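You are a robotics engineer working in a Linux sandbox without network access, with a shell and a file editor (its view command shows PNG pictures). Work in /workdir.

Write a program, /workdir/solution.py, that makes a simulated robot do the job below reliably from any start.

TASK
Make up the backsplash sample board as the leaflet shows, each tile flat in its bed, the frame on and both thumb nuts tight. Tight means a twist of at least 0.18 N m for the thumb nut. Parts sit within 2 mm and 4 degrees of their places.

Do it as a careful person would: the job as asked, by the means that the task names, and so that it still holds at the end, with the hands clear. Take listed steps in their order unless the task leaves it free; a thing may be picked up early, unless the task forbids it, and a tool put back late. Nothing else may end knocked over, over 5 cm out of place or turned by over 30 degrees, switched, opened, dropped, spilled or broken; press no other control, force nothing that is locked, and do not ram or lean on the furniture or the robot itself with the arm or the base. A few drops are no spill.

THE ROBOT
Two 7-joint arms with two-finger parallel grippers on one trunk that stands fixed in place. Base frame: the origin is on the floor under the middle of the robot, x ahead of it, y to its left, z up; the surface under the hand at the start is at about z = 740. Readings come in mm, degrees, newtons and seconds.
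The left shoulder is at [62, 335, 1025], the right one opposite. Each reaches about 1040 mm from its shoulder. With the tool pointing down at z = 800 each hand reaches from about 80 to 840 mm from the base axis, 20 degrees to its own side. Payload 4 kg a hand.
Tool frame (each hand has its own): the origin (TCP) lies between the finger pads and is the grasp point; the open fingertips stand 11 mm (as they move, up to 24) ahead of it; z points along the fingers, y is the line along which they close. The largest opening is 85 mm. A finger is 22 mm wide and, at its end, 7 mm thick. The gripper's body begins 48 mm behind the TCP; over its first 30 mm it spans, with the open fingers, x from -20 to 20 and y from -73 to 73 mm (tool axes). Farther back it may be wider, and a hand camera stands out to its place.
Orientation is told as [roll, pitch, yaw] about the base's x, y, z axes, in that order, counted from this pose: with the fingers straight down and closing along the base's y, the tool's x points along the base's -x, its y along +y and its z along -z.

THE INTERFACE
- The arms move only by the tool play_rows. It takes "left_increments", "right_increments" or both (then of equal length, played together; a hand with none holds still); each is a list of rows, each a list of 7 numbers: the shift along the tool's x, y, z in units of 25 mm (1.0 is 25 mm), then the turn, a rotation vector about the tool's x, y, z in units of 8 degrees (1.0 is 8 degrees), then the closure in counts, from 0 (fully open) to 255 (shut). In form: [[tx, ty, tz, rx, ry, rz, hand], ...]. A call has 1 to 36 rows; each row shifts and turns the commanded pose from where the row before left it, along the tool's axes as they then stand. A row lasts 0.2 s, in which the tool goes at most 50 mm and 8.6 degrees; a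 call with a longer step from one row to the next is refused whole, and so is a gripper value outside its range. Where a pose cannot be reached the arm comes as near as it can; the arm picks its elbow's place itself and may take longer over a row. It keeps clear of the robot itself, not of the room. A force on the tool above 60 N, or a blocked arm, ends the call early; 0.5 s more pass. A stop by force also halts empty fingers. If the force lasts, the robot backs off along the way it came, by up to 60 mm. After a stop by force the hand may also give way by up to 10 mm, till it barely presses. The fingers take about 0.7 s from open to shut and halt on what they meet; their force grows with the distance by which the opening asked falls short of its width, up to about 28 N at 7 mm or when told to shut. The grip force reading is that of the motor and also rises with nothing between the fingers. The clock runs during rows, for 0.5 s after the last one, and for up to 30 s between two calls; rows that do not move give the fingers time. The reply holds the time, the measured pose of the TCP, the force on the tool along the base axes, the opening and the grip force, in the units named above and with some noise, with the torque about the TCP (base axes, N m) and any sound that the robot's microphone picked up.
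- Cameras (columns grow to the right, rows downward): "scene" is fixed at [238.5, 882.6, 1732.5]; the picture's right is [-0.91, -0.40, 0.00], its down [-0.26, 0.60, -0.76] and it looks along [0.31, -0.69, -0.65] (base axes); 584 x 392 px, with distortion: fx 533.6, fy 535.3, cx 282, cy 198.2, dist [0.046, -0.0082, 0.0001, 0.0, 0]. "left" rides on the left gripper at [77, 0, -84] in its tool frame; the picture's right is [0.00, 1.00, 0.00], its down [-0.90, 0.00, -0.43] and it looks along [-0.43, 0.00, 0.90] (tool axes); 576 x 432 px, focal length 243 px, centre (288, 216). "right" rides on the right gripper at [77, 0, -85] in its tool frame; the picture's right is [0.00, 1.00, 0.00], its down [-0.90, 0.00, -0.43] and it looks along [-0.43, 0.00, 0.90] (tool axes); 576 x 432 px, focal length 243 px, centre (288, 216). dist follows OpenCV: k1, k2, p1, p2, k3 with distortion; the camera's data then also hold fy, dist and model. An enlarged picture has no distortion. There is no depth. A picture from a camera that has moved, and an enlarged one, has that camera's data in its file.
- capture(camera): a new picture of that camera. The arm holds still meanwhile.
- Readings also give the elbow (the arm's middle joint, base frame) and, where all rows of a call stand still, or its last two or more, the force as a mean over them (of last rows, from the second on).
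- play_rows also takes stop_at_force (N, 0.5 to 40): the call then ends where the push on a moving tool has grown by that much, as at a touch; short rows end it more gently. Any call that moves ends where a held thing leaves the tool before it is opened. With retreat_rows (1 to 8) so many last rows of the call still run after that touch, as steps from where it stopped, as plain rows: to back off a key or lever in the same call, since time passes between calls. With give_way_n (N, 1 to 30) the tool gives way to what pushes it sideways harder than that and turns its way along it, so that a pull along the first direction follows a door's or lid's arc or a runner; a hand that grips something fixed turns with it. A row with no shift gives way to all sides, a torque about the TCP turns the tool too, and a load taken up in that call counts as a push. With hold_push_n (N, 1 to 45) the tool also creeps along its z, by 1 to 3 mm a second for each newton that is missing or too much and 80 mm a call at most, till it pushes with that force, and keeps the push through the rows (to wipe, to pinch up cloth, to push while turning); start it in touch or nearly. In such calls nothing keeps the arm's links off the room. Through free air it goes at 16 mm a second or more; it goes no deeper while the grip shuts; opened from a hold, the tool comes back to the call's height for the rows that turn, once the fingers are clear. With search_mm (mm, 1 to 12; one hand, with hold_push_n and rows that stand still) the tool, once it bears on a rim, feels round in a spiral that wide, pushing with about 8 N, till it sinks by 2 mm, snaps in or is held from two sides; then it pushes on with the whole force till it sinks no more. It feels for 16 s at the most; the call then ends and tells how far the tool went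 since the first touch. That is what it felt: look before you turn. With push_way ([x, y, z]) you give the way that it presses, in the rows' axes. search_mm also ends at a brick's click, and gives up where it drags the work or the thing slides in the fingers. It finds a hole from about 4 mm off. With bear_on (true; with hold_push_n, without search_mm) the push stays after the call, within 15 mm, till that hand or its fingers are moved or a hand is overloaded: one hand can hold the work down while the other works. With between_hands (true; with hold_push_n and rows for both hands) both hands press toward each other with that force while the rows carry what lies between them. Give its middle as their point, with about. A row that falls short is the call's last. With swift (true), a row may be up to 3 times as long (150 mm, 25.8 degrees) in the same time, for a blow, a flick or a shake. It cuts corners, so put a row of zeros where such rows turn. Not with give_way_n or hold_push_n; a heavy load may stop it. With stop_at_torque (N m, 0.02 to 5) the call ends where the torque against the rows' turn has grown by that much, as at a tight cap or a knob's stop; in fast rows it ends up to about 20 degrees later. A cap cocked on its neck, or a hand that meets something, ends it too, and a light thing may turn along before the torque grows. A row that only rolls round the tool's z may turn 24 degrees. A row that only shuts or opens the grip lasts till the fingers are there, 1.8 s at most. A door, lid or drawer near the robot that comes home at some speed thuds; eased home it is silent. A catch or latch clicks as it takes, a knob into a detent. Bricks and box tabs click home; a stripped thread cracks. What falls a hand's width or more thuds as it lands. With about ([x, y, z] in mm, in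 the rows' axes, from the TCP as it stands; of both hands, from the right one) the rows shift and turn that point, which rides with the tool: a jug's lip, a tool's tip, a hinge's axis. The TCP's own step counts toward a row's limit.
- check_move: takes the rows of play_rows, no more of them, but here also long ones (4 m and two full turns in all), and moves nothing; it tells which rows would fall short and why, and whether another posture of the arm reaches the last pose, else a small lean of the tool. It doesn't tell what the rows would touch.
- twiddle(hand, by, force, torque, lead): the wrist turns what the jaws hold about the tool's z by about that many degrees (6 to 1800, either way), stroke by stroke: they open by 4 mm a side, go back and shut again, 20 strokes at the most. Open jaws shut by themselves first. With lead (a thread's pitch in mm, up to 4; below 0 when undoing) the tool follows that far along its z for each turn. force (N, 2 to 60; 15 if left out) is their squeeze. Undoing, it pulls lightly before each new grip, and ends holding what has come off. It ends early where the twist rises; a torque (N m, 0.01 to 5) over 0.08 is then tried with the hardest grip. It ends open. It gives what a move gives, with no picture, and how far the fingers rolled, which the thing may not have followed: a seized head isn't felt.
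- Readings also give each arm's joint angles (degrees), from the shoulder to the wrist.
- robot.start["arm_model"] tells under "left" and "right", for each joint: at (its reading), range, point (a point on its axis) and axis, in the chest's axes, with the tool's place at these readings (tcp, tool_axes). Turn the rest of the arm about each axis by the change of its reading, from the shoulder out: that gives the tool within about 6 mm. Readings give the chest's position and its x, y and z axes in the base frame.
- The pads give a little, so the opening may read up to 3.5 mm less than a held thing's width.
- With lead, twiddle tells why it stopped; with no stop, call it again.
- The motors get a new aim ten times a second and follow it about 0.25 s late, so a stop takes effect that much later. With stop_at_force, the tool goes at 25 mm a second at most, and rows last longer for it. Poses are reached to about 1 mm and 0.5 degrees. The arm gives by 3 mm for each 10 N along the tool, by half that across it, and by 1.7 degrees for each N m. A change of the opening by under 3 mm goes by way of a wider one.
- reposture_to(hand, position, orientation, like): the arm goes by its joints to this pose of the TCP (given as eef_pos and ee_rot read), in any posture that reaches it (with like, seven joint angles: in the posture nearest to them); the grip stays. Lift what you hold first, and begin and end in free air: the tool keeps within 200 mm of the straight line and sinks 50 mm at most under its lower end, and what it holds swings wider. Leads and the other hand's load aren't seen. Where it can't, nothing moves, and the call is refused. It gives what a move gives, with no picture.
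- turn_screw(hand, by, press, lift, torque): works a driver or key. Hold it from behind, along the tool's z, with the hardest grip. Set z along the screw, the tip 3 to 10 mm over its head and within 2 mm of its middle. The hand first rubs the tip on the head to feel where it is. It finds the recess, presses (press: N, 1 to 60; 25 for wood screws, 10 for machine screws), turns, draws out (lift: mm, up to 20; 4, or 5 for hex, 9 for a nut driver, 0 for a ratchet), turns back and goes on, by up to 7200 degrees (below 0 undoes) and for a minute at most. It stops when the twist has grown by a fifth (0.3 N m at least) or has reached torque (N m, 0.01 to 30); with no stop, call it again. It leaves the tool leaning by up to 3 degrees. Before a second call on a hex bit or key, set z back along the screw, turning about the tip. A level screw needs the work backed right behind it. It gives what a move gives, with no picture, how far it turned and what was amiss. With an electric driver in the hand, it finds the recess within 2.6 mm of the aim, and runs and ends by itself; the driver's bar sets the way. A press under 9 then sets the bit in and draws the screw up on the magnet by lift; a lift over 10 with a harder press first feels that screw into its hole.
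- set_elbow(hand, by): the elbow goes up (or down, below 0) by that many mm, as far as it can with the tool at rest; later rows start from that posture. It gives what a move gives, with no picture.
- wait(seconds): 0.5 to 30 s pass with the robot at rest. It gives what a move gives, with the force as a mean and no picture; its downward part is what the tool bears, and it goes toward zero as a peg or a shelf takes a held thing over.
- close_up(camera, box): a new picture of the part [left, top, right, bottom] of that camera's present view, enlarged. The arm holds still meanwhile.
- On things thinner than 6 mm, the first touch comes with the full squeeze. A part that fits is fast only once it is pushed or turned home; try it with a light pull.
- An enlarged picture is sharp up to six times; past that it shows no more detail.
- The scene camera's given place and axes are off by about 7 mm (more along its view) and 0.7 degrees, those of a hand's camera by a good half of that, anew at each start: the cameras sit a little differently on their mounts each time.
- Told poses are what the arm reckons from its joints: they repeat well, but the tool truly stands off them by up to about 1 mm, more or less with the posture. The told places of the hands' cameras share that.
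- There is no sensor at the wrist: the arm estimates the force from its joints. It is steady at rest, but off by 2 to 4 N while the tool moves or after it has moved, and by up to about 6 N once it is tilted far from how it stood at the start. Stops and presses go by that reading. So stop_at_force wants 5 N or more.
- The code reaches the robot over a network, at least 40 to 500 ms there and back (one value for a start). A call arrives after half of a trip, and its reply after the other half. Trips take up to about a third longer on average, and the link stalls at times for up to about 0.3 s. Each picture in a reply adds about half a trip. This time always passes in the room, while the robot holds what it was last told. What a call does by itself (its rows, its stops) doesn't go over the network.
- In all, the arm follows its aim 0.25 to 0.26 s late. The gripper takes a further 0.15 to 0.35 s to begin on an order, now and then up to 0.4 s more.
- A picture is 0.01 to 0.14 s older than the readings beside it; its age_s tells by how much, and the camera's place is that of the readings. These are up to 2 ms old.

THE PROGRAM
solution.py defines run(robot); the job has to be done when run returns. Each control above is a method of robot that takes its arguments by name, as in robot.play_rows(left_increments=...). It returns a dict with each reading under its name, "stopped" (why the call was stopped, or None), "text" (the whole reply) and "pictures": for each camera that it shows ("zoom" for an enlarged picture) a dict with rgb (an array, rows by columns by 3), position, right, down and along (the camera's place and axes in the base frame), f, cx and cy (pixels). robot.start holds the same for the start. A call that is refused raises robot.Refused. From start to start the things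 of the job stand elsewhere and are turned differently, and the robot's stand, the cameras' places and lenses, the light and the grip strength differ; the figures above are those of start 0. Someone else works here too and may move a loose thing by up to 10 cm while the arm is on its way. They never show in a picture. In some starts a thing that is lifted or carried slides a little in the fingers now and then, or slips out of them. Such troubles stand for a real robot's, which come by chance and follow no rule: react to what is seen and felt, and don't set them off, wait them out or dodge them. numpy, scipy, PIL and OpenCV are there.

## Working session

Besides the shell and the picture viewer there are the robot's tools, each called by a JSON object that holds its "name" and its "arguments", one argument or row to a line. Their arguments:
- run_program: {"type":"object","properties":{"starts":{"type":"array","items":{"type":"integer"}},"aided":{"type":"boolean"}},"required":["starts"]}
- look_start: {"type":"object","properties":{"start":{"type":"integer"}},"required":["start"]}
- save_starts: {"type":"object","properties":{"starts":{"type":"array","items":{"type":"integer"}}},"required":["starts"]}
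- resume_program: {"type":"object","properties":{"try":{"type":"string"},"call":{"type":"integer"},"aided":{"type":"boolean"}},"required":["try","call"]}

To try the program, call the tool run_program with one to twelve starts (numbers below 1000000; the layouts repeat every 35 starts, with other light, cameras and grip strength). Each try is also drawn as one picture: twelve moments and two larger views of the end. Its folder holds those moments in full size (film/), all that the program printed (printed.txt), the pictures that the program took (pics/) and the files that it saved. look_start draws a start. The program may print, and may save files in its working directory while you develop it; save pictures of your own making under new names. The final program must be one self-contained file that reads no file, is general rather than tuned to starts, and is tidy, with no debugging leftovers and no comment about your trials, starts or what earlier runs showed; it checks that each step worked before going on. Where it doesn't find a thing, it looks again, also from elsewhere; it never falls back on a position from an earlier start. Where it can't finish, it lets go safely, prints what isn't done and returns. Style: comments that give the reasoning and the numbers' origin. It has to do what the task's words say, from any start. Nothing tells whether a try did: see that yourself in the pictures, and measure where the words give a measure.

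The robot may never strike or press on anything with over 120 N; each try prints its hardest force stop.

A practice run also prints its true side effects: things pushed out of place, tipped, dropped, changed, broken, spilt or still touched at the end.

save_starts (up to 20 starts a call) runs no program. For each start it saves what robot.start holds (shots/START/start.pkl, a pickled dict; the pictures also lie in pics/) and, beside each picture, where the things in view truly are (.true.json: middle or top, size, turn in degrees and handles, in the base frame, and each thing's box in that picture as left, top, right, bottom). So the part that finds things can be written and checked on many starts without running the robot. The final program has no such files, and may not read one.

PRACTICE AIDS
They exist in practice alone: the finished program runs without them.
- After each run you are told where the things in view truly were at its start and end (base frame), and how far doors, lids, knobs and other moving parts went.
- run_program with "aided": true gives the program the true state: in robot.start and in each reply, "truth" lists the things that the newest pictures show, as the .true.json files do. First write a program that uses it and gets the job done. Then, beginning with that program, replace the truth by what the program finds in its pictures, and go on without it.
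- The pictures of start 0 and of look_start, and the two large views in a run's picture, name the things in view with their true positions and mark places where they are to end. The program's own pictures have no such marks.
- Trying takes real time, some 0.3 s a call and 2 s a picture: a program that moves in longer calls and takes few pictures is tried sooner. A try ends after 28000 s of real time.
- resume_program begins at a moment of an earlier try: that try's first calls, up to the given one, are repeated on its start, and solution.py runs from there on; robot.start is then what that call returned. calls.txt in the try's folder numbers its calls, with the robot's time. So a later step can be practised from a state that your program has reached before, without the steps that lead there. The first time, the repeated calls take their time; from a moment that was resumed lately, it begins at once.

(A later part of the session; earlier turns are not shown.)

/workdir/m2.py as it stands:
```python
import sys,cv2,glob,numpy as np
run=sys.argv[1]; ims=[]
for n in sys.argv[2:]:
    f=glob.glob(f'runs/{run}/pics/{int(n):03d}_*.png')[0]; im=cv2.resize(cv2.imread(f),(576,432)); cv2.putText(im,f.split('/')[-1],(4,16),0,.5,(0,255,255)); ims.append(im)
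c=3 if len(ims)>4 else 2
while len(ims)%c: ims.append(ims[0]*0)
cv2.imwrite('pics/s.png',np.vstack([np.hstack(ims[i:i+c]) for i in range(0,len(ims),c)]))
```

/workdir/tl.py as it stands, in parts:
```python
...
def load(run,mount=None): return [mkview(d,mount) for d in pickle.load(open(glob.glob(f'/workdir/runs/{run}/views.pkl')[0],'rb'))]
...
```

View /workdir/pics/s.png

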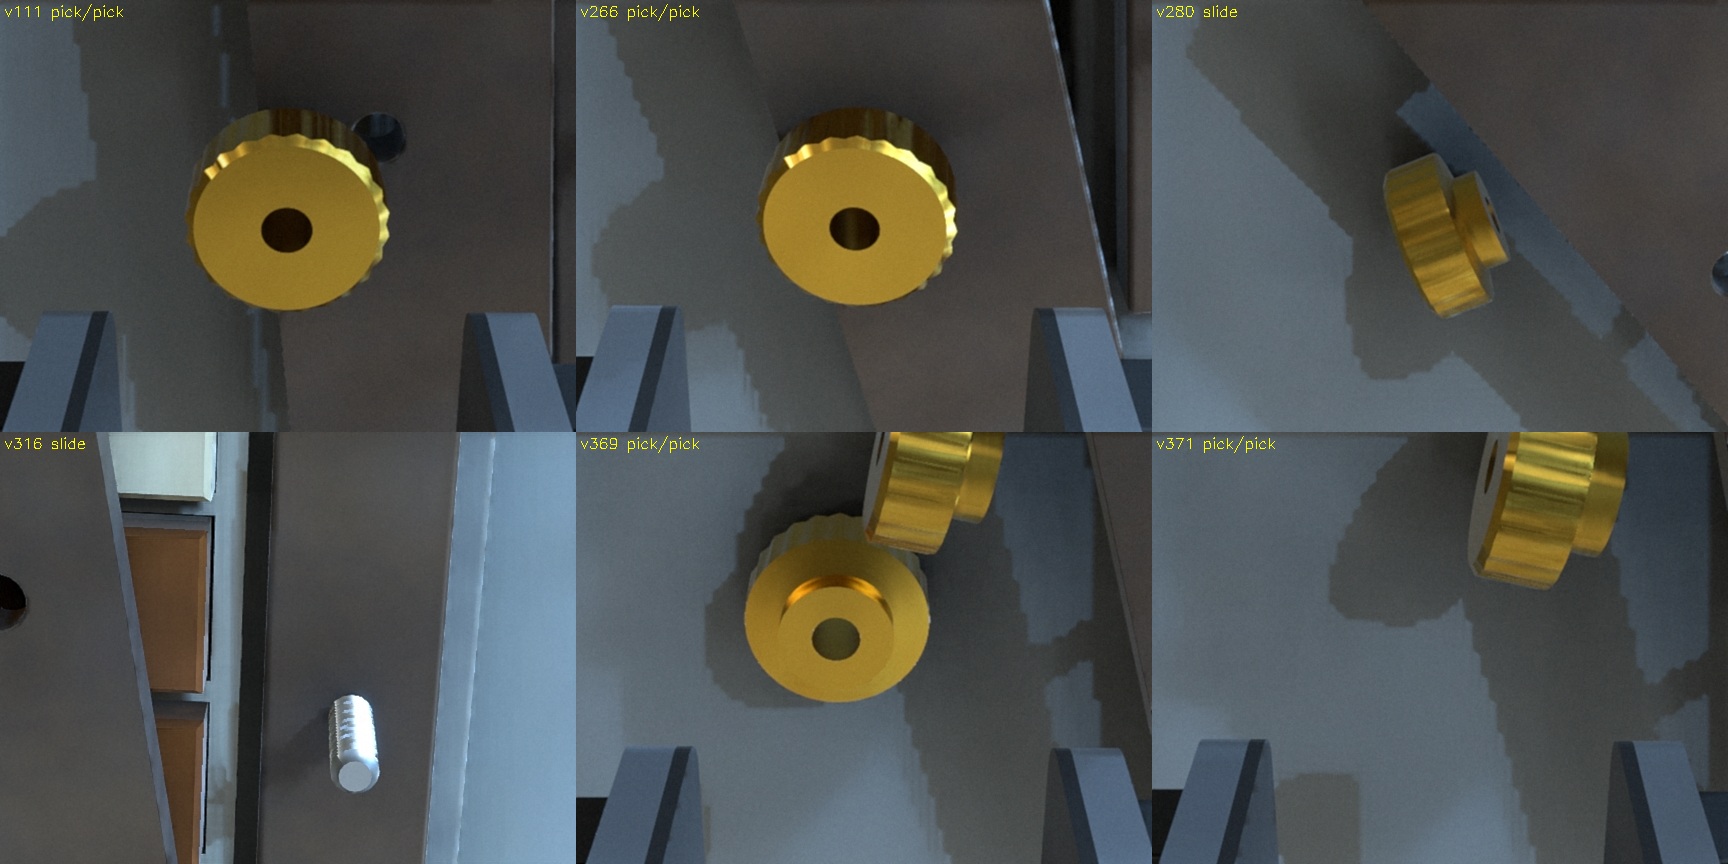

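```bash
cd /workdir && sed -n 1,213p src/d_survey.py
```

```text
# ---------------------------------------------------------------- finding the parts on the table

CELL = 2.0                          # mm; about what the survey pictures resolve
CORNER = np.array([420.0, -880.0])  # the map covers all that the arms can reach in front of the robot
CELLS = (320, 880)
BINS = 16                           # directions in which edges are told apart
# Each material beside the grey table, which cancels the light and the camera's cast:
# log of the brightness ratio and its tolerance, log of the red/blue ratio and its tolerance.
LOOKS = {"frame": (-0.8, 0.6, 0.45, 0.4), "travertine": (0.25, 0.2, 0.27, 0.15), "amber": (-0.7, 0.35, 1.17, 0.35),
         "black": (-1.35, 0.45, -0.05, 0.25), "marble": (0.35, 0.25, 0.1, 0.15), "nut": (-0.3, 1.0, 1.3, 0.9),
         "slate": (-0.1, 0.2, -0.12, 0.1)}


def material(kind):
    return kind.split()[-1]


def cell_of(points):
    index = np.rint((np.asarray(points)[..., :2] - CORNER) / CELL).astype(int)
    return np.clip(index[..., 0], 0, CELLS[0] - 1), np.clip(index[..., 1], 0, CELLS[1] - 1)


def square(cells):
    return np.ones((cells, cells))


def convex_cover(rows, columns):
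    hull = cv2.convexHull(np.c_[columns, rows].astype(np.int32))
    return cv2.fillConvexPoly(np.zeros(CELLS, np.uint8), hull, 1) > 0


def footprint(thing, margin=0.0):
    return convex_cover(*cell_of(thing.outline(margin)))


class Plan:
    """The survey pictures joined into one view from above, true to scale at the height z."""

    def __init__(self, views, z):
        self.z = z
        places = np.dstack([CORNER + CELL * np.stack(np.indices(CELLS), -1), np.full(CELLS, z)])
        self.rgb = np.zeros(CELLS + (3,), np.float32)
        self.source = np.full(CELLS, -1)
        slopes = np.zeros((2,) + self.rgb.shape, np.float32)
        nearest = np.full(CELLS, np.inf)
        for number, view in enumerate(views):
            uv = view.project(places).astype(np.float32)
            off = np.where(view.inside(uv, 4), gap_xy(places, view.on_level(z)), np.inf)
            taken = off < nearest
            for block in gripper_blocks(view.tool, view.opening):
                taken[taken] = ~block.hides(view.camera.p, places[taken])
            nearest[taken], self.source[taken] = off[taken], number
            self.rgb[taken] = cv2.remap(view.rgb, uv, None, cv2.INTER_LINEAR)[taken]
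            # Slopes are taken picture by picture, so that the seams make no edges.
            tones = cv2.remap(view.tones, uv, None, cv2.INTER_LINEAR)
            slopes[:, taken] = np.array(np.gradient(tones, axis=(0, 1)))[:, taken]
        change = np.array([contrast(slopes[0] * np.float32(np.cos(a)) + slopes[1] * np.float32(np.sin(a)))
                           for a in np.arange(BINS) * np.pi / BINS])
        strongest = change.max(0)
        # An edge counts up to 1, mostly in its own direction, and may lie a cell or two off.
        edges = change / (change + 5) * (change / (strongest + 1e-3)) ** 4
        self.edges = [cv2.blur(cv2.dilate(edge, square(3)), (3, 3)) for edge in edges]
        # Plain ground: stretches without edges that are larger than the largest tile (1250 cells).
        smooth = ((cv2.blur(strongest, (3, 3)) < 3) & (self.source >= 0)).astype(np.uint8)
        smooth = cv2.morphologyEx(smooth, cv2.MORPH_OPEN, square(3))
        _, self.patches, stats, _ = cv2.connectedComponentsWithStats(smooth, connectivity=4)
        self.plain = (stats[:, cv2.CC_STAT_AREA] > 1500)[self.patches] & (self.patches > 0)
        self.plain_cells = np.argwhere(self.plain[::3, ::3]) * 3

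    def match(self, shape, yaws, spared):
        """For each cell, how well the shape's top outline fits there, and at which yaw.

        The worst side weighs most, except that so many sides are spared.
        """
        pad = 100  # cells; more than half the frame's diagonal
        edges = [np.pad(edge, pad) for edge in self.edges]
        points, outs = shape.points[shape.on_top], shape.outs[shape.on_top]
        facing = np.arctan2(outs[:, 1], outs[:, 0])
        side_of = np.rint(facing / (np.pi / 2)).astype(int) % 4
        best, turn = np.zeros(CELLS, np.float32), np.zeros(CELLS, np.float32)
        for yaw in yaws:
            sides = np.zeros((4,) + CELLS, np.float32)
            steps = np.rint(points @ rot_z(yaw).T / CELL).astype(int) + pad
            bins = np.rint((facing + np.radians(yaw)) / np.pi * BINS).astype(int) % BINS
            for (i, j, _), k, side in zip(steps, bins, side_of):
                sides[side] += edges[k][i:i + CELLS[0], j:j + CELLS[1]]
            sides /= np.bincount(side_of).astype(np.float32)[:, None, None]
            score = np.sqrt(np.maximum(sides.mean(0) * (np.sort(sides, 0)[spared] if spared else sides.min(0)), 0))
            turn[score > best] = yaw
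            best = np.maximum(best, score)
        return cv2.blur(best, (3, 3)), turn

    def candidates(self, shape, yaws, most, within=True, spared=0):
        """The best separate matches, as (score, pose of the shape)."""
        score, turn = self.match(shape, yaws, spared)
        score *= within
        found = []
        for _ in range(most):
            i, j = np.unravel_index(score.argmax(), CELLS)
            place = np.r_[CORNER + CELL * np.array([i, j]), self.z - shape.points[:, 2].max()]
            found.append((float(score[i, j]), flat(place, turn[i, j])))
            cv2.circle(score, (int(j), int(i)), 8, 0, -1)  # no two parts have their middles within 16 mm
        return found

    def unlikeness(self, thing):
        """How far the face of a supposed part is from its material's colour, and from being even."""
        face = footprint(thing, -4) & (self.source >= 0)
        if thing.kind == "frame":
            face &= ~footprint(Thing("opening", thing.pose, OPENING), 4)
        if face.sum() < 10 or not len(self.plain_cells):
            return 1.0
        source = np.bincount(self.source[face]).argmax()
        colours = np.log(self.rgb[face & (self.source == source)] + 4)
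        # The table's colour is that of the nearest plain ground, if possible in the same picture.
        away = np.linalg.norm(self.plain_cells - cell_of(thing.pose.p), axis=1)
        away += 200 * (self.source[tuple(self.plain_cells.T)] != source)
        ground = np.log(np.median(self.rgb[tuple(self.plain_cells[np.argsort(away)[:200]].T)], 0) + 4)
        colour = np.median(colours, 0)
        uneven = np.percentile(np.abs(colours - colour).max(1), 70)
        light, light_range, warmth, warmth_range = LOOKS[material(thing.kind)]
        colour -= ground
        misses = np.array([(colour.mean() - light) / light_range, (colour[0] - colour[2] - warmth) / warmth_range])
        # Stone and glass vary by a fifth over their face, shiny brass by half.
        return 0.05 * misses @ misses + 0.3 * max(0.0, uneven - (0.5 if thing.kind == "nut" else 0.2))

    def rated(self, kind, within, spared=0):
        """Supposed parts of a kind, rated from 0 to 1 by their outline and their face."""
        yaws = [0] if kind == "nut" else range(0, 180, 2 if kind == "frame" else 4)
        things = [(score, Thing(kind, pose)) for score, pose in self.candidates(SHAPES[kind], yaws, 50, within, spared)]
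        return [(score - self.unlikeness(thing), thing) for score, thing in things if score > 0.4]

    def table_top(self, things):
        """The bare table and what lies under the things: the plain ground that reaches in between them."""
        between = convex_cover(*cell_of(np.concatenate([thing.outline(-12) for thing in things])))
        top = np.isin(self.patches, np.unique(self.patches[between & self.plain]))
        # In deep shade the table's end may not show, so nothing beyond the outermost things counts.
        hull = convex_cover(*np.nonzero((top | between) & between.any(0)))
        for thing in things:
            top |= footprint(thing, 20)  # with its shadow
        return (cv2.morphologyEx(top.astype(np.uint8), cv2.MORPH_CLOSE, square(9)) > 0) & hull


def find_parts(views, board, kinds, known, earlier, outside, doubts):
    """Parts of these kinds that lie on the table beside the known ones, and the table top.

    earlier are the parts as they were last seen; outside tells how far each cell lies beyond the table as known;
    doubts are supposed parts that a close look did not bear out.
    """
    def unlikely(thing):
        """Parts have plain ground round them, unlike the leaflet's pictures and the clutter, and lie not far back."""
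        plain = plan.plain[footprint(thing, 32) & ~footprint(thing, 10)].mean()
        return (0.7 * max(0.0, 0.3 - plain) + 0.002 * max(0.0, thing.pose.p[0] - 900)
                + 0.005 * min(outside[cell_of(thing.pose.p)], 30))

    found = []
    plan = Plan(views, TABLE + THICK)
    within = (cv2.blur(plan.plain.astype(np.float32), (71, 71)) > 0.04) & ~footprint(board)
    for kind in sorted(set(kinds), key=lambda kind: (list(LOOKS).index(material(kind)), -SIZES[kind][0])):
        apart = [board] + [other for other in known if other.on_table or material(other.kind) == material(kind)]
        rated = [(rating - unlikely(thing), thing) for rating, thing in plan.rated(kind, within) if rating > 0.4]
        # A part that shows badly this time is taken to lie where it was, until a close look says otherwise.
        rated += [(0.5, part) for part in earlier if part.kind == kind]
        rated = [(rating - doubt_of(thing, doubts), thing) for rating, thing in rated]
        for rating, thing in sorted(rated, key=lambda pair: -pair[0]):
            # Up to 0.4, no more of the outline shows than clutter gives by chance.
            if (rating > 0.42 and kinds.count(kind) > sum(other.kind == kind for other in found)
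                    and all(thing.gap(other) > -5 for other in found + apart if other.kind != "frame")):
                found.append(thing)
    return known + found, Plan(views, TABLE).table_top(known + found + [board])


def doubt_of(thing, doubts):
    """Each failed look takes enough off a rating to drop a part that is merely remembered."""
    return 0.1 * sum(doubt.kind == thing.kind and gap_xy(doubt.pose.p, thing.pose.p) < 8 for doubt in doubts)


def best_frame_fit(views, fit):
    """Half of the frame's edges agree with a pose that is off by a bar's width, so the poses beside it are tried."""
    bar_x, bar_y = np.subtract(SIZES["frame"], OPENING) / 2
    starts = [fit.pose @ Pose([x, y, 0]) for x in (-bar_x, 0, bar_x) for y in (-bar_y, 0, bar_y) if x or y]
    return best_fit([fit] + [locate(views, start, SHAPES["frame"], (5, 5, 5, 2, 2, 2)) for start in starts])


def locate_leaning(views, thing, reach):
    """Fit a part that may lean on others. The search holds for small turns only, so it sets out from several leans."""
    most = 5 if thing.kind == "frame" else 12
    leans = [(0, 0), (1.5, 0), (-1.5, 0), (0, 1), (0, -1)]
    spread = (reach, reach, 8, most, 0.7 * most, 0 if thing.kind == "nut" else 0.6 * most)
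    lift = Pose(UP * thing.height)
    starts = [(thing.pose @ lift).nudged([0, 0, 0, most * x, most * y, 0]) @ lift.inverse() for x, y in leans]
    best = best_fit(locate(views, start, thing.shape, spread) for start in starts)
    if thing.kind == "frame":
        best = best_frame_fit(views, best)
    return best_fit([best, locate(views, best.pose, thing.shape, np.multiply(spread, 0.4))])


def locate_lying(view, thing, others):
    """Fit a loose part in a close look: at first as lying flat on the table, then as leaning on one of the others."""
    # The survey is good to some 5 mm and to one step of its turns; twice that is searched.
    turn = {"nut": 0, "frame": 4}.get(thing.kind, 9)
    fit = locate([view], flat(at_height(thing.pose.p, TABLE), thing.pose.yaw), thing.shape, (10, 10, 2, 0.4, 0.4, turn))
    fit.pose = flat(at_height(fit.pose.p, TABLE), fit.pose.yaw)
    # A whole side that does not agree speaks for a lean, but the freer fit has to be clearly better.
    if fit.support < 0.75 or not thing.on_table:
        leaning = locate_leaning([view], thing, 8)
        lying = Thing(thing.kind, leaning.pose)
        borne = not thing.on_table or any(lying.gap(other) < 3 for other in others)
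        if leaning.merit > 1.2 * fit.merit and borne and not (lying.on_table or lying.sunk):
            return leaning
    return fit
```

```bash
cd /workdir && ls runs/029_start174/pics/*.png | xargs -n1 basename | sed 's/_.*//' | sort -n | tr '\n' ' ' | cut -c 200-; echo; grep -E "capture|close_up" runs/029_start174/calls.txt | awk '$1>455{printf "%s ",$1}' | cut -c1-500; echo; ls runs/029_start150/pics/*.png | xargs -n1 basename | sed 's/_.*//' | sort -n | awk '$1>500 && $1<800' | tr '\n' ' '
```

```text
 280 281 297 298 309 318 320 321 338 339 350 358 360 361 377 379 390 399 401 402 416 417 429 436 438 439 456 457 468 477 481 490 493 494 511 512 523 532 536 538 542 544 546 553 560 564 566 570 573 576 581 590 594 596 601 603 605 610 617 621 623 629 631 633 638 645 649 651 656 658 660 666 673 677 679 684 686 688 694 701 705 707 711 714 716 721 728 732 734 738 740 742 748 755 759 761 765 767 769 774 782 786 788 792 795 797 802 809 814 816 820 822 824 829 836 840 842 846 848 850 856 863 867 869 873 875 877 883 891 895 897 902 904 906 911 918 922 924 928 931 933 938 945 949 951 956 958 961 966 973 978 980 984 986 988 993 1000 1004 1006 1010 1012 1014 1020 1028 1032 1034 1038 1040 1042 1047 1054 1058 1060 1064 1066 1069 1074 1081 1085 1087 1091 1093 1095 1100 1107 1111 1113 1118 1120 1122 1127 1134 1138 1140 1144 1146 1148 1153 1160 

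462 463 474 482 486 488 492 494 496 502 509 513 515 519 522 524 529 538 542 544 548 550 552 557 564 568 570 575 577 579 584 591 595 597 601 603 605 611 618 622 624 628 630 632 638 645 649 651 655 657 659 664 671 675 677 681 683 685 690 697 701 703 707 709 711 716 723 727 729 733 736 738 743 750 754 756 760 762 764 769 776 780 782 786 788 790 795 802 806 808 812 814 816 822 829 833 835 840 842 844 849 856 860 862 866 868 870 875 882 886 888 893 895 898 903 910 914 916 920 922 924 929 936 940 942 

505 507 508 517 518 531 539 543 553 557 558 574 575 588 596 598 608 611 621 623 641 642 647 667 681 684 685 687 690 694 696 698 703 715 717 718 720 723 726 730 732 736 747 749 750 753 755 758 762 764 767 771 774 778 780 782 784 787 789 794 796 798 
```

```bash
cd /workdir && python3 m2.py 029_start174 523 532 553 581 610 1153 && cp pics/s.png pics/s1.png && python3 m2.py 029_start150 684 685 687 703 715 717 718 736 747 && cp pics/s.png pics/s2.png
```

```text
(no output)
```

View /workdir/pics/s1.png

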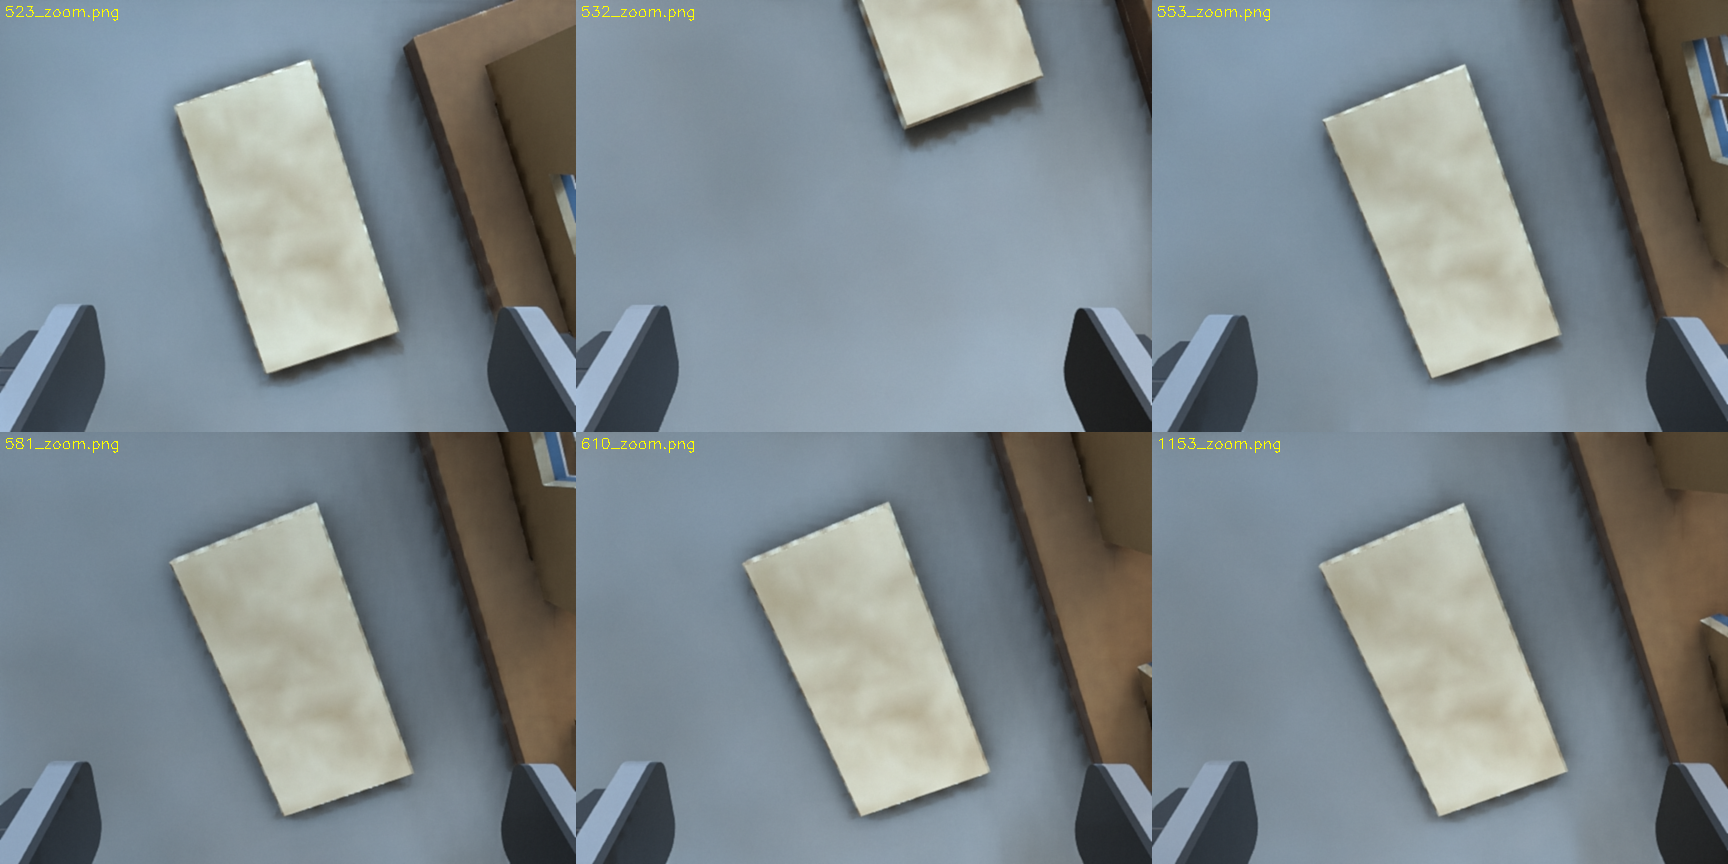

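View /workdir/pics/s2.png

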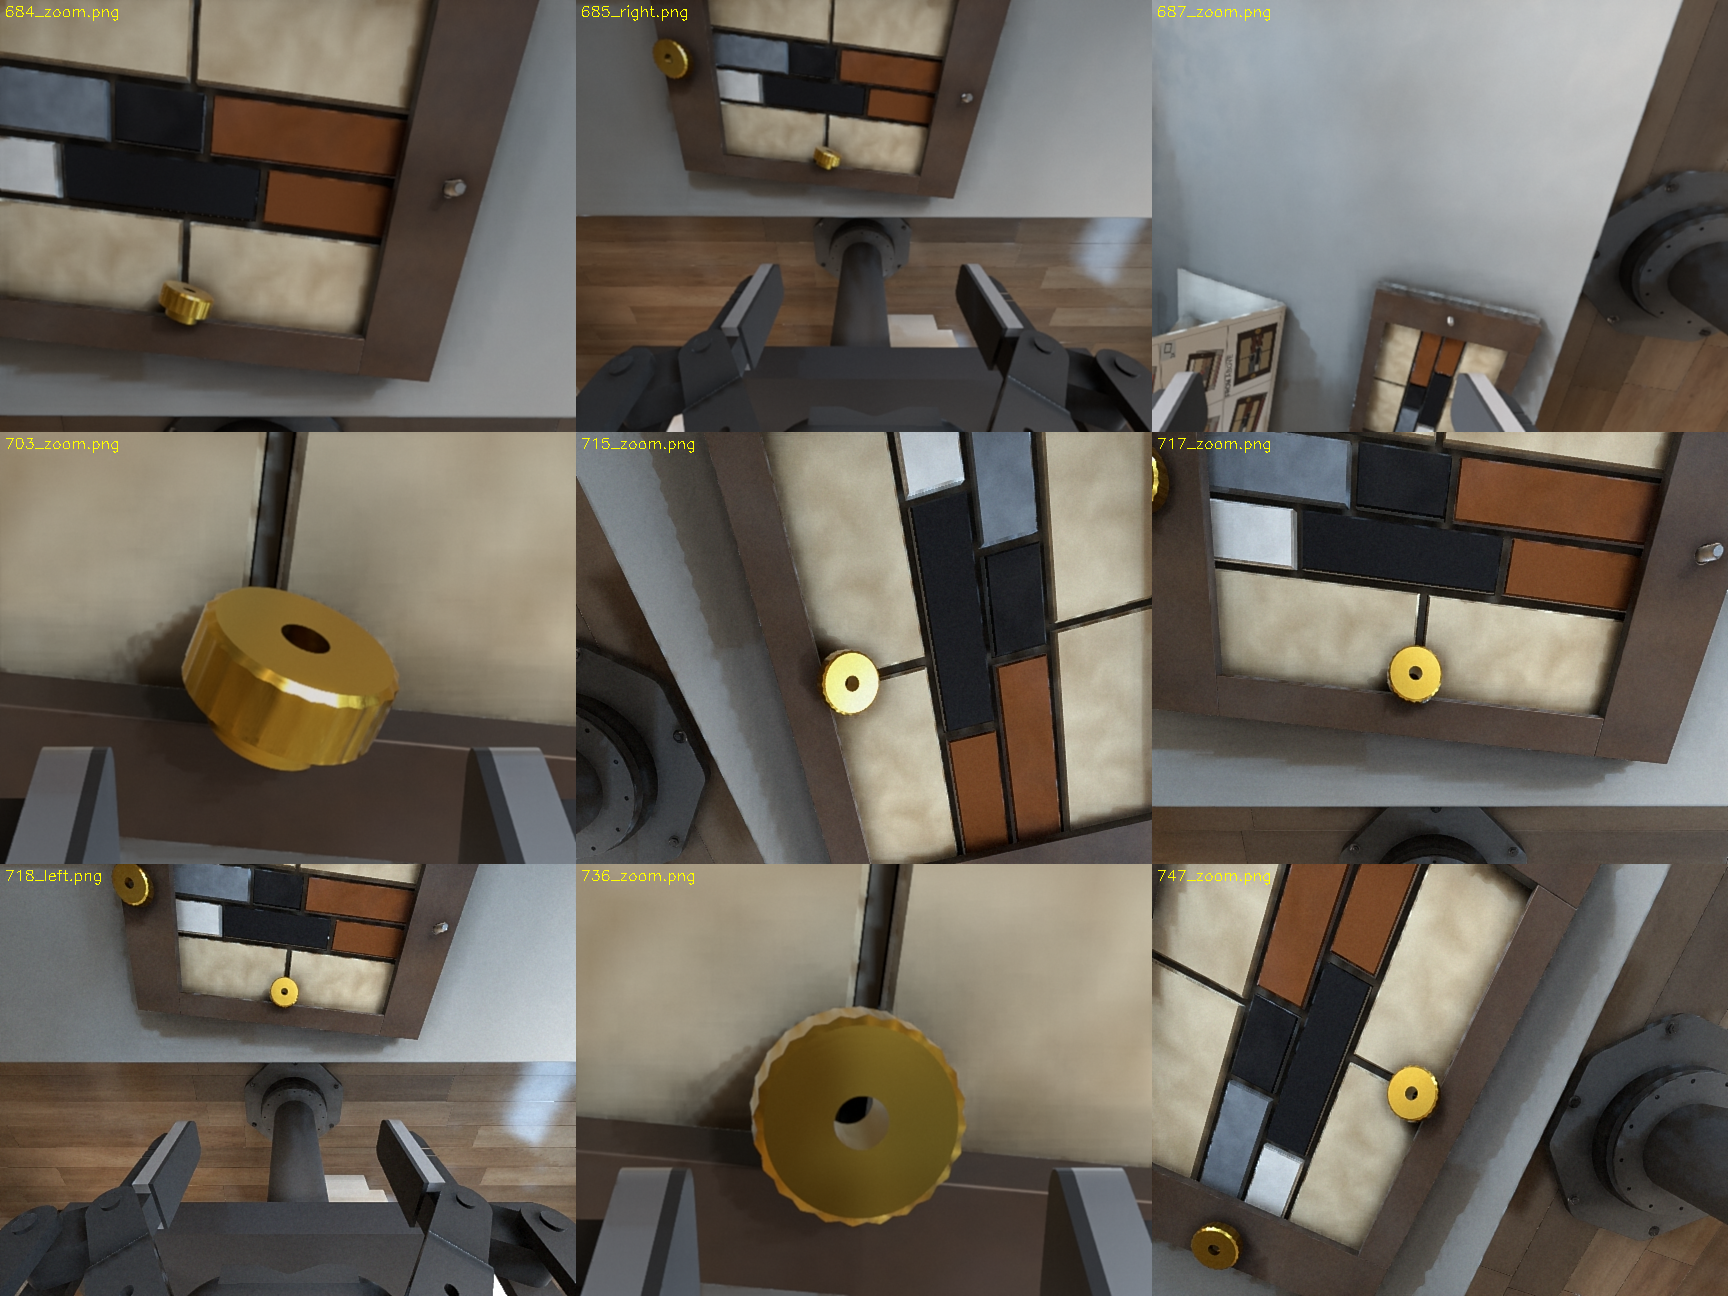

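```bash
cd /workdir && sed -n 1,200p src/e_plan.py; python3 - <<'E'
import json,glob,numpy as np
for n in (523,532,553,560,581,590,610,617,638,645,666,673,1153,1160):
    j=json.load(open(glob.glob(f'runs/029_start174/pics/{n}_*.json')[0])); print(n,np.round(j['position']),np.round(j['along'],2),np.round(j['right'],2))
E
python3 m2.py 029_start174 560 590 617 1160; python3 -c "
import cv2,glob
print(sorted(glob.glob('runs/029_start174/film/*')))"
```

```text
# ---------------------------------------------------------------- planning: reach and room

REACH = 705.0        # level distance from the shoulder at which the fingers still stand upright, 150 mm over the table
TIP_TO_WRIST = WRIST + tip_reach(0)
MOST_LEAN = 50.0     # beyond it the gripper's body would come near the table
WINDOW = 112.0       # the last joint has room to spare at tool yaws within this of 180
FINGER_WIDTH, FINGER_THICK = 22.0, 7.0
SPARE = 5.0          # between each open finger and the part
OVERHANG = 28.0      # the most by which the board may pass the table's edge; beyond it a foot would drop off
# Leans of the tool between which a nut is swung to turn it over; at the second the camera is 35 mm over the table.
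SWING = (52.0, -35.0)
# Plans are compared by their effort, in mm of sliding; picking up and putting down a part counts as much as 100.
HANDLING = 100.0


def in_reach(hand, points, spare=0.0):
    return gap_xy(points, hand.shoulder) <= REACH - spare


def wrist_yaws(yaw):
    """The tool yaws that the wrist allows for a grip along yaw, the more relaxed one first."""
    yaws = [y for y in (yaw % 180, yaw % 180 + 180) if abs(y - 180) <= WINDOW]
    return sorted(yaws, key=lambda y: abs(y - 180))


def grips_on(kind):
    """Where a part may be gripped, in its own axes; the fingers close along y."""
    if kind == "frame":
        return [flat([x, y, 0], 0) for x in (0, 25, -25) for y in (BAR_Y, -BAR_Y)]
    return [flat([0, 0, 0], yaw) for yaw in (range(0, 180, 30) if kind == "nut" else [0])]


def jaws(part, grip):
    """The footprint of the open fingers round a part."""
    return Thing("jaws", part.pose @ grip, (FINGER_WIDTH + 2, part.width + 2 * (SPARE + FINGER_THICK)))


def crowded(part, other, shifts, spare=0.0):
    """Whether the shifted part would lie too near the other for being put down and picked up again."""
    fingers = jaws(part, grips_on(part.kind)[0])
    # The survey may have each of the two 3 mm off.
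    return (part.gap(other, shifts) < 9 + spare) | (fingers.gap(other, shifts) < 6 + spare)


def level_shifts(most, step):
    ticks = np.arange(-most, most + 1, step)
    return np.array([[x, y, 0.0] for x in ticks for y in ticks])


def swept(thing, shift):
    """The footprints that a thing passes through."""
    shares = np.linspace(0, 1, 2 + int(np.linalg.norm(shift) / 15))
    return [Thing(thing.kind, thing.pose.shifted(share * shift)) for share in shares]


def pressing_pose(hand, part):
    """Shut fingertips that bear on a part with their near edge, leaning out as far as the arm's length asks."""
    # The frame is pressed on the middle of one of its bars, clear of the holes.
    spots = [[0, BAR_Y, 0], [0, -BAR_Y, 0], [108, 0, 0], [-108, 0, 0]] if part.kind == "frame" else [[0, 0, 0]]
    point = min(part.pose(spots), key=lambda spot: gap_xy(spot, hand.shoulder)) + UP * part.height
    out = at_height(point - hand.shoulder, 0)
    lean = np.degrees(np.arcsin(np.clip((np.linalg.norm(out) - REACH + 5) / TIP_TO_WRIST, 0, 1)))
    axes = tool_axes(azimuth(out) + 180, np.cross(unit(out), UP) * np.clip(lean, 8, MOST_LEAN))
    return Pose(point - axes @ [-FINGER_WIDTH / 2, 0, tip_reach(0)], axes)


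class Layout:
    """What lies where, and where things can go. Plans name the loose parts that are in their way."""

    def __init__(self, hands):
        self.hands = hands
        self.board = None
        self.parts = []
        self.cramped = []  # places beside which the fingers did not get down to the table
        self.top = np.zeros(CELLS, bool)
        self.room = None                # for each cell, how far it lies inside the table top
        self.outside = np.zeros(CELLS)  # and how far beyond the table's outline

    def add_table(self, top):
        def depth(cells):
            return CELL * cv2.distanceTransform(cells.astype(np.uint8), cv2.DIST_L2, 5)

        # The first survey fixes the outline: later on, the board may stand out over the table's edge.
        if self.room is None:
            self.outside = depth(~convex_cover(*np.nonzero(top)))
        self.top |= top & (self.outside == 0)
        self.room = depth(self.top) - depth(~self.top)

    def edge_room(self, thing, shifts):
        """How far the shifted thing stays from the table's edge and from the fixed things on it."""
        return self.room[cell_of(thing.outline() + np.asarray(shifts)[..., None, :])].min(-1)

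    def around(self, thing):
        """The others that lie on the table."""
        return [other for other in [self.board] + self.parts if other is not thing and other.on_table]

    def reaching(self, point):
        """The hands that reach a point, the nearer one first; if neither does, the nearer one."""
        hands = sorted(self.hands, key=lambda hand: gap_xy(point, hand.shoulder))
        return [hand for hand in hands if in_reach(hand, point)] or hands[:1]

    def grip_free(self, part, grip, hand, shifts=(0, 0, 0), spare=0.0):
        fingers = jaws(part, grip)
        # The straight arm has some 10 mm more to give, which will do for a part that has dropped on others.
        free = in_reach(hand, fingers.pose.p + shifts, 3 * spare if part.on_table else 3 * spare - 10)
        for other in self.around(part) if part.on_table else []:
            # The board is taller than the fingers' slim ends.
            free = free & (fingers.gap(other, shifts) > spare + (4 if other is self.board else 0))
        for place in self.cramped:
            free = free & (gap_xy(fingers.pose.p + shifts, place) > 5 + 2 * spare)
        return free

    def free_grips(self, part, hand):
        return [grip for grip in grips_on(part.kind) if self.grip_free(part, grip, hand)]

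    def able(self, part):
        """The hands that can grip a part as it lies."""
        return [hand for hand in self.reaching(part.pose.p) if self.free_grips(part, hand)]

    def in_way(self, thing, shifts):
        """For each of the others, whether it lies in the way of each straight slide."""
        ways = np.linspace(0.1, 1, 10)[:, None, None] * shifts
        return {other: thing.gap(other, ways).min(0) < min(8, thing.gap(other) - 1) for other in self.around(thing)}

    def cheapest(self, effort, blocked, what):
        """The index of the best choice, and the parts in its way; those that cannot be gripped are more work."""
        for other, mask in blocked.items():
            work = {"board": np.inf, "frame": 10}.get(other.kind) or (1 if self.able(other) else 2.5)
            effort = effort + np.where(mask, work * HANDLING, 0)
        if not np.isfinite(effort).any():
            raise Trouble(f"there is no room {what}")
        best = int(effort.argmin())
        return best, [other for other, mask in blocked.items() if mask[best]]

    def plan_slide(self, part, takers, keep_clear):
        """A hand and a shift that draw the part out of the way and to where it can be gripped, at best by a taker."""
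        def can_take(hands):
            free = [[self.grip_free(part, grip, hand, shifts, 4) for grip in grips_on(part.kind)] for hand in hands]
            return np.any(np.all(np.array(free)[:, :2], 1) if part.kind == "frame" else np.any(free, 1), 0)

        def beyond(places):
            return np.maximum(np.min([gap_xy(places, hand.shoulder) for hand in self.hands], 0) - REACH, 0)

        shifts = level_shifts(320, 10)
        shifts = shifts[(self.edge_room(part, shifts) > (0 if part.kind == "frame" else 8)) & shifts.any(1)]
        # A slide that ends where the part cannot be gripped is good for clearing the way or for coming nearer.
        left = beyond(part.pose.p + shifts)
        partway = np.where(bool(keep_clear) | (left < beyond(part.pose.p) - 15), 4 * HANDLING + 4 * left, np.inf)
        effort = np.select([can_take(takers), can_take(self.hands)], [0, HANDLING], partway)
        effort += np.linalg.norm(shifts, axis=1)
        for share in (0.25, 0.5, 0.75):
            effort[self.edge_room(part, share * shifts) < -10] += 2 * HANDLING
        for zone in keep_clear:
            effort[part.gap(zone, shifts) < 16] = np.inf
        efforts = []
        for hand in self.hands:
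            tool = pressing_pose(hand, part)
            wrist = tool([0, 0, -WRIST])
            reached = in_reach(hand, wrist, -10) & in_reach(hand, wrist + shifts, -5)
            efforts.append(np.where(reached, effort + 3 * tool.tilt, np.inf))
        best, blockers = self.cheapest(np.min(efforts, 0), self.in_way(part, shifts), f"to slide the {part.kind}")
        return self.hands[np.argmin(efforts, 0)[best]], shifts[best], blockers

    def spots(self, kind, hands, spare=0.0):
        """Where on the table all these hands reach a part: for each of six turns, the part and its places."""
        places = level_shifts(700, 10)
        places = places[np.all([in_reach(hand, places, 8 + spare) for hand in hands], 0) & (places[:, 0] > CORNER[0])]
        trials = [Thing(kind, flat(UP * TABLE, self.board.pose.yaw + turn)) for turn in range(0, 180, 30)]
        return [(trial, places[self.edge_room(trial, places) > 3]) for trial in trials]

    def plan_place(self, part, hands, takers, keep_clear):
        """A pose on the table at which all these hands can grip the part, and at best one of the takers too."""
        poses, efforts, blocked = [], [], {other: [] for other in self.around(part)}
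        for trial, places in self.spots(part.kind, hands):
            effort = 0.1 * (gap_xy(places, part.pose.p) + abs(wrap(trial.pose.yaw - part.pose.yaw, 180)))
            effort += HANDLING / 3 * ~np.any([in_reach(taker, places, 8) for taker in takers], 0)
            # What slips near the table's edge may fall to the floor.
            effort += 2 * np.maximum(30 - self.edge_room(trial, places), 0)
            for zone in keep_clear:
                effort[crowded(trial, zone, places, 6)] = np.inf
            for place in self.cramped:
                effort[gap_xy(places, place) < 20] = np.inf
            for other, masks in blocked.items():
                masks.append(crowded(trial, other, places))
                effort += 0.2 * HANDLING * crowded(trial, other, places, 8)
            poses += [trial.pose.shifted(place) for place in places]
            efforts.append(effort)
        blocked = {other: np.concatenate(masks) for other, masks in blocked.items()}
        best, blockers = self.cheapest(np.concatenate(efforts), blocked, f"to put the {part.kind} down")
        return poses[best], blockers

    def plan_swing(self, nut, hand):
        """A place on the table, with the tool's yaw, at which the hand has room to swing to both sides over a nut."""
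        places = self.spots("nut", [hand])[0][1]
        poses, efforts = [], []
        for yaw in (75, 90, 105, 120, 135, 225, 240, 255, 270, 285):
            # The leaning gripper comes low over the table from 130 mm behind the nut to 160 mm on its camera's side.
            zone = Thing("swing", flat(UP * TABLE - 15 * heading(yaw), yaw), (290, 110))
523 [ 855. -615.  939.] [-0.07  0.03 -1.  ] [-0.34 -0.94 -0.  ]
532 [ 736. -564.  938.] [-0.07  0.02 -1.  ] [-0.34 -0.94  0.  ]
553 [ 836. -622.  934.] [-0.2   0.07 -0.98] [-0.35 -0.94 -0.  ]
560 [ 755. -591.  934.] [-0.19  0.07 -0.98] [-0.35 -0.94 -0.  ]
581 [ 818. -627.  930.] [-0.28  0.11 -0.95] [-0.36 -0.93 -0.  ]
590 [ 768. -609.  930.] [-0.28  0.11 -0.95] [-0.37 -0.93 -0.  ]
610 [ 800. -628.  930.] [-0.28  0.11 -0.95] [-0.38 -0.93 -0.  ]
617 [ 769. -598.  929.] [-0.28  0.11 -0.96] [-0.38 -0.93  0.  ]
638 [ 799. -630.  930.] [-0.28  0.11 -0.95] [-0.38 -0.92  0.  ]
645 [ 769. -600.  929.] [-0.28  0.11 -0.95] [-0.38 -0.92  0.  ]
666 [ 798. -629.  930.] [-0.28  0.11 -0.95] [-0.37 -0.93  0.  ]
673 [ 769. -599.  929.] [-0.28  0.11 -0.95] [-0.38 -0.93  0.  ]
1153 [ 783. -629.  929.] [-0.28  0.12 -0.95] [-0.38 -0.92  0.  ]
1160 [ 763. -609.  929.] [-0.28  0.12 -0.95] [-0.38 -0.92 -0.  ]
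['runs/029_start174/film/00_0s.png', 'runs/029_start174/film/01_55s.png', 'runs/029_start174/film/02_120s.png', 'runs/029_start174/film/03_196s.png', 'runs/029_start174/film/04_316s.png', 'runs/029_start174/film/05_490s.png', 'runs/029_start174/film/06_750s.png', 'runs/029_start174/film/07_927s.png', 'runs/029_start174/film/08_1145s.png', 'runs/029_start174/film/09_1419s.png', 'runs/029_start174/film/10_1746s.png', 'runs/029_start174/film/11_2140s.png']
```

View /workdir/pics/s.png

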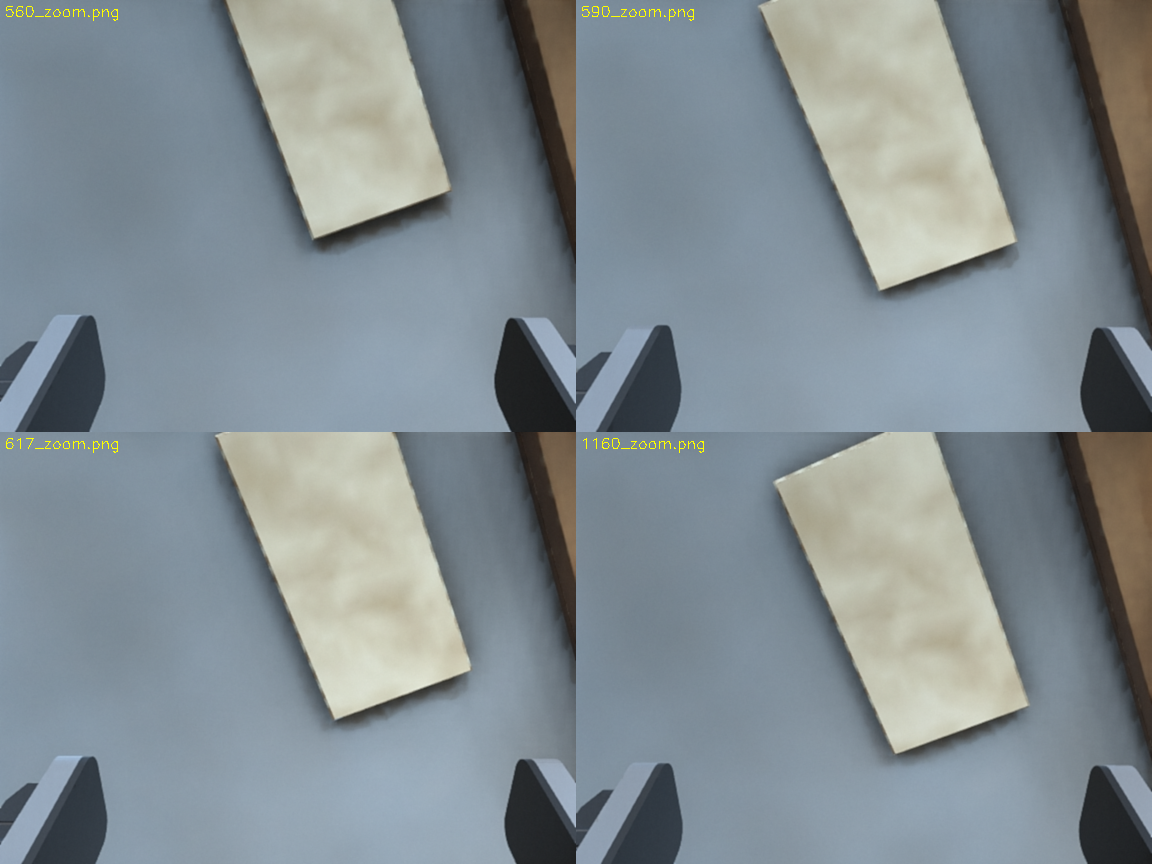

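```bash
cd /workdir && python3 - <<'E'
import json,glob,numpy as np
L=sorted((int(f.split('/')[-1].split('_')[0]),f) for f in glob.glob('runs/029_start165/pics/*.json'))
for n,f in L:
    j=json.load(open(f))
    if 100<n<520 and j['position'][2]<1000: print(n,np.round(j['position']).astype(int).tolist(),int(j['f']),end='; ')
E
sed -n 200,250p src/e_plan.py; sed -n 150,225p src/b_model.py
```

```text
104 [539, -10, 890] 607; 122 [738, -122, 934] 242; 151 [553, -220, 889] 604; 169 [693, -184, 889] 568; 190 [547, -235, 890] 554; 199 [728, -35, 882] 478; 201 [704, -45, 878] 242; 202 [704, -45, 878] 485; 219 [705, -46, 917] 242; 220 [705, -46, 917] 592; 234 [746, -338, 889] 568; 245 [719, 6, 896] 492; 247 [693, 5, 878] 242; 248 [693, 5, 878] 495; 265 [694, 5, 918] 242; 266 [694, 5, 918] 602; 279 [669, -444, 890] 785; 289 [688, -25, 886] 709; 292 [663, -36, 884] 242; 293 [663, -36, 884] 698; 305 [663, -36, 921] 242; 306 [663, -36, 922] 857; 342 [672, -80, 898] 763; 377 [665, -174, 904] 755; 410 [655, -114, 904] 747; 446 [648, -82, 895] 727; 481 [687, -142, 910] 812; 514 [633, -37, 893] 743;             zone = Thing("swing", flat(UP * TABLE - 15 * heading(yaw), yaw), (290, 110))
            effort = gap_xy(places, nut.pose.p) + 30 * np.maximum(-self.edge_room(zone, places), 0)
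            # Leaning across the arm's direction asks least of the wrist.
            outs = places - at_height(hand.shoulder, 0)
            effort += 3 * HANDLING * np.abs(outs @ heading(yaw)) / np.linalg.norm(outs, axis=1)
            for lean in SWING:
                wrists = gap_xy(places + heading(yaw) * TIP_TO_WRIST * np.sin(np.radians(lean)), hand.shoulder)
                effort[(wrists < 400) | (wrists > REACH)] = np.inf
            for other in self.around(nut):
                effort[zone.gap(other, places) < 5] = np.inf
            poses += [flat(place + UP * TABLE, yaw) for place in places]
            efforts.append(effort)
        return poses[self.cheapest(np.concatenate(efforts), {}, "to turn the nut over")[0]]

    def board_effort(self, steps, shifts, spare):
        """What these steps take in hand-overs with the board so shifted; infinite if one of them cannot be done."""
        def reached(hands, points):
            return np.any([in_reach(hand, p + shifts, spare) for p in self.board.pose(points) for hand in hands], 0)

        effort = np.zeros(len(shifts))
        for step in steps:
            owners = [self.reaching(part.pose.p) for part in self.parts if part.kind == step[0]]
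            if step == FRAME_STEP:
                for hands in owners:
                    effort[~reached(hands[:1], [grip.p for grip in grips_on("frame")[:2]])] = np.inf
                continue
            effort[~reached(self.hands, [home_of(step).p])] = np.inf
            effort += HANDLING * np.any([~reached(hands, [home_of(step).p]) for hands in owners], 0)
        # A hand-over needs a spot that both hands reach, which the board may cover.
        asking = np.flatnonzero(np.isfinite(effort) & (effort > 0))
        largest = max((step[0] for step in steps if step != FRAME_STEP), key=lambda kind: SIZES[kind][0], default="nut")
        covered = [crowded(trial, self.board, places[:, None] - shifts[asking], spare / 2).all(0)
                   for trial, places in self.spots(largest, self.hands, spare / 2)]
        effort[asking[np.all(covered, 0)]] = np.inf
        return effort

    def plan_board(self, steps):
        """The best shift of the board for these steps, or None if they can be done as it lies."""
        if np.isfinite(self.board_effort(steps, np.zeros((1, 3)), 0)[0]):
            return None, []
        shifts = level_shifts(320, 8)
        # The map stops some 5 mm short of the table's edge, whose own slope does not count as plain ground.
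        over = -5 - self.edge_room(self.board, shifts)
        shifts, over = shifts[over < OVERHANG], np.maximum(over[over < OVERHANG], 0)
        effort = 2 * np.linalg.norm(shifts, axis=1) + 6 * over + 12 * np.maximum(over - 15, 0)
        # With little reach to spare, a pull that ends a few millimetres off has to be repeated.
        effort += 0.7 * np.minimum(self.board_effort(steps, shifts, 12), self.board_effort(steps, shifts, 4) + HANDLING)
        best, blockers = self.cheapest(effort, self.in_way(self.board, shifts), "to bring the board within reach")
        return shifts[best], blockers
            self.white.append(white)

    def frame(self, z):
        self.rectangle((0, 0, z), SIZES["frame"], FRAME_SECTION)
        return self.rectangle((0, 0, z), OPENING, FRAME_SECTION, hole=True)

    def rectangle(self, middle, size, section, hole=False, white=False, piece=10.0, trim=2.0):
        for out in np.array([[1, 0, 0], [-1, 0, 0], [0, 1, 0], [0, -1, 0]]):
            along = np.abs(np.cross(out, UP))
            run = along[:2] @ size - 2 * trim
            n = max(2, int(round(run / piece)))
            for i in range(n):
                self.piece(middle + out * np.r_[size, 0] / 2 + along * run * ((i + 0.5) / n - 0.5), along * run / n / 2,
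                           -out if hole else out, section, white)
        return self

    def circle(self, diameter, section, n, hole=False):
        for angle in np.arange(n) * 360.0 / n:
            out = heading(angle)
            self.piece(out * diameter / 2, heading(angle + 90) * diameter / n, -out if hole else out, section)
        return self

    def done(self):
        columns = np.array(self.pieces, float).transpose(1, 0, 2)
        self.points, self.halves, self.outs, self.upper, self.lower, self.nexts = columns
        self.white = np.array(self.white)
        self.on_top = self.upper[:, 2] > 0.999
        return self

    def about(self, point):
        """The same shape with its origin at this point."""
        shape = copy(self)
        shape.points, shape.nexts = self.points - point, self.nexts - point
        return shape


TILE_SECTION = [(-0.92, THICK), (0, THICK - 1.1), (0, 1.2)]  # the edges are bevelled
RIB_SECTION = [(0, RIB), (-0.35, FLOOR)]
FRAME_SECTION = [(-0.5, 9), (0, 8.4), (-0.3, 0)]


def board_shape(laid=(), ribs_only=False):
    """What shows of the board: ribs round the empty beds and tiles in the others, or the frame once it is on."""
    if FRAME_STEP in laid:
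        return Shape().frame(BEARER).done()
    shape = Shape().rectangle((0, 0, 0), OUTER_RIB, RIB_SECTION, white=True)
    for s in (1, -1):
        # The bearers and the studs hide some of the ribs.
        shape.blocks += [Block(ORIGIN, (s * 108, s * 135.5), (-50.5, 50.5), (FLOOR, BEARER)),
                         Block(ORIGIN, (s * (STUD_X - 4), s * (STUD_X + 4)), (-4, 4), (BEARER, STUD))]
    for bed in BEDS:
        kind, x, y = bed
        if bed in laid:
            if not ribs_only:
                shape.rectangle((x, y, FLOOR), SIZES[kind], TILE_SECTION[:2])
            half_x, half_y = np.array(SIZES[kind]) / 2
            shape.blocks.append(Block(home_of(bed), (-half_x, half_x), (-half_y, half_y), (0, TILE_SECTION[1][1])))
        else:
            shape.rectangle((x, y, 0), np.add(SIZES[kind], 2 * PLAY), RIB_SECTION, hole=True, white=True, trim=3)
    return shape.done()


GRID = board_shape()
SHAPES = {kind: Shape().rectangle((0, 0, 0), SIZES[kind], TILE_SECTION, piece=5).done() for kind, _, _ in BEDS}
SHAPES["frame"] = Shape().frame(0).done()
# The nut is a knurled head, 26 by 9, on a collar, 16 by 5. Its top face shows best inside the knurling.
SHAPES["nut"] = Shape().circle(24, [(0, 14)], 24).circle(6.6, [(0, 14)], 12, hole=True).done()
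UPTURNED_NUT = Shape().circle(26, [(0, 9)], 24).circle(16, [(0, 14)], 16).circle(6.6, [(0, 14)], 12, hole=True).done()
DISTANT_NUT = Shape().circle(26, [(0, 9)], 24).circle(6.6, [(0, 14)], 12, hole=True).done()  # fits either way up
# For its silhouette, the nut is two drums about the middle of its bulk, with the collar towards x.
NUT_DRUMS = [[np.roll(heading(angle), 1) * radius + [x, 0, 0] for angle in range(0, 360, 15) for x in ends]
             for radius, ends in ((13, (-5.7, 3.3)), (8, (3.3, 8.3)))]
```

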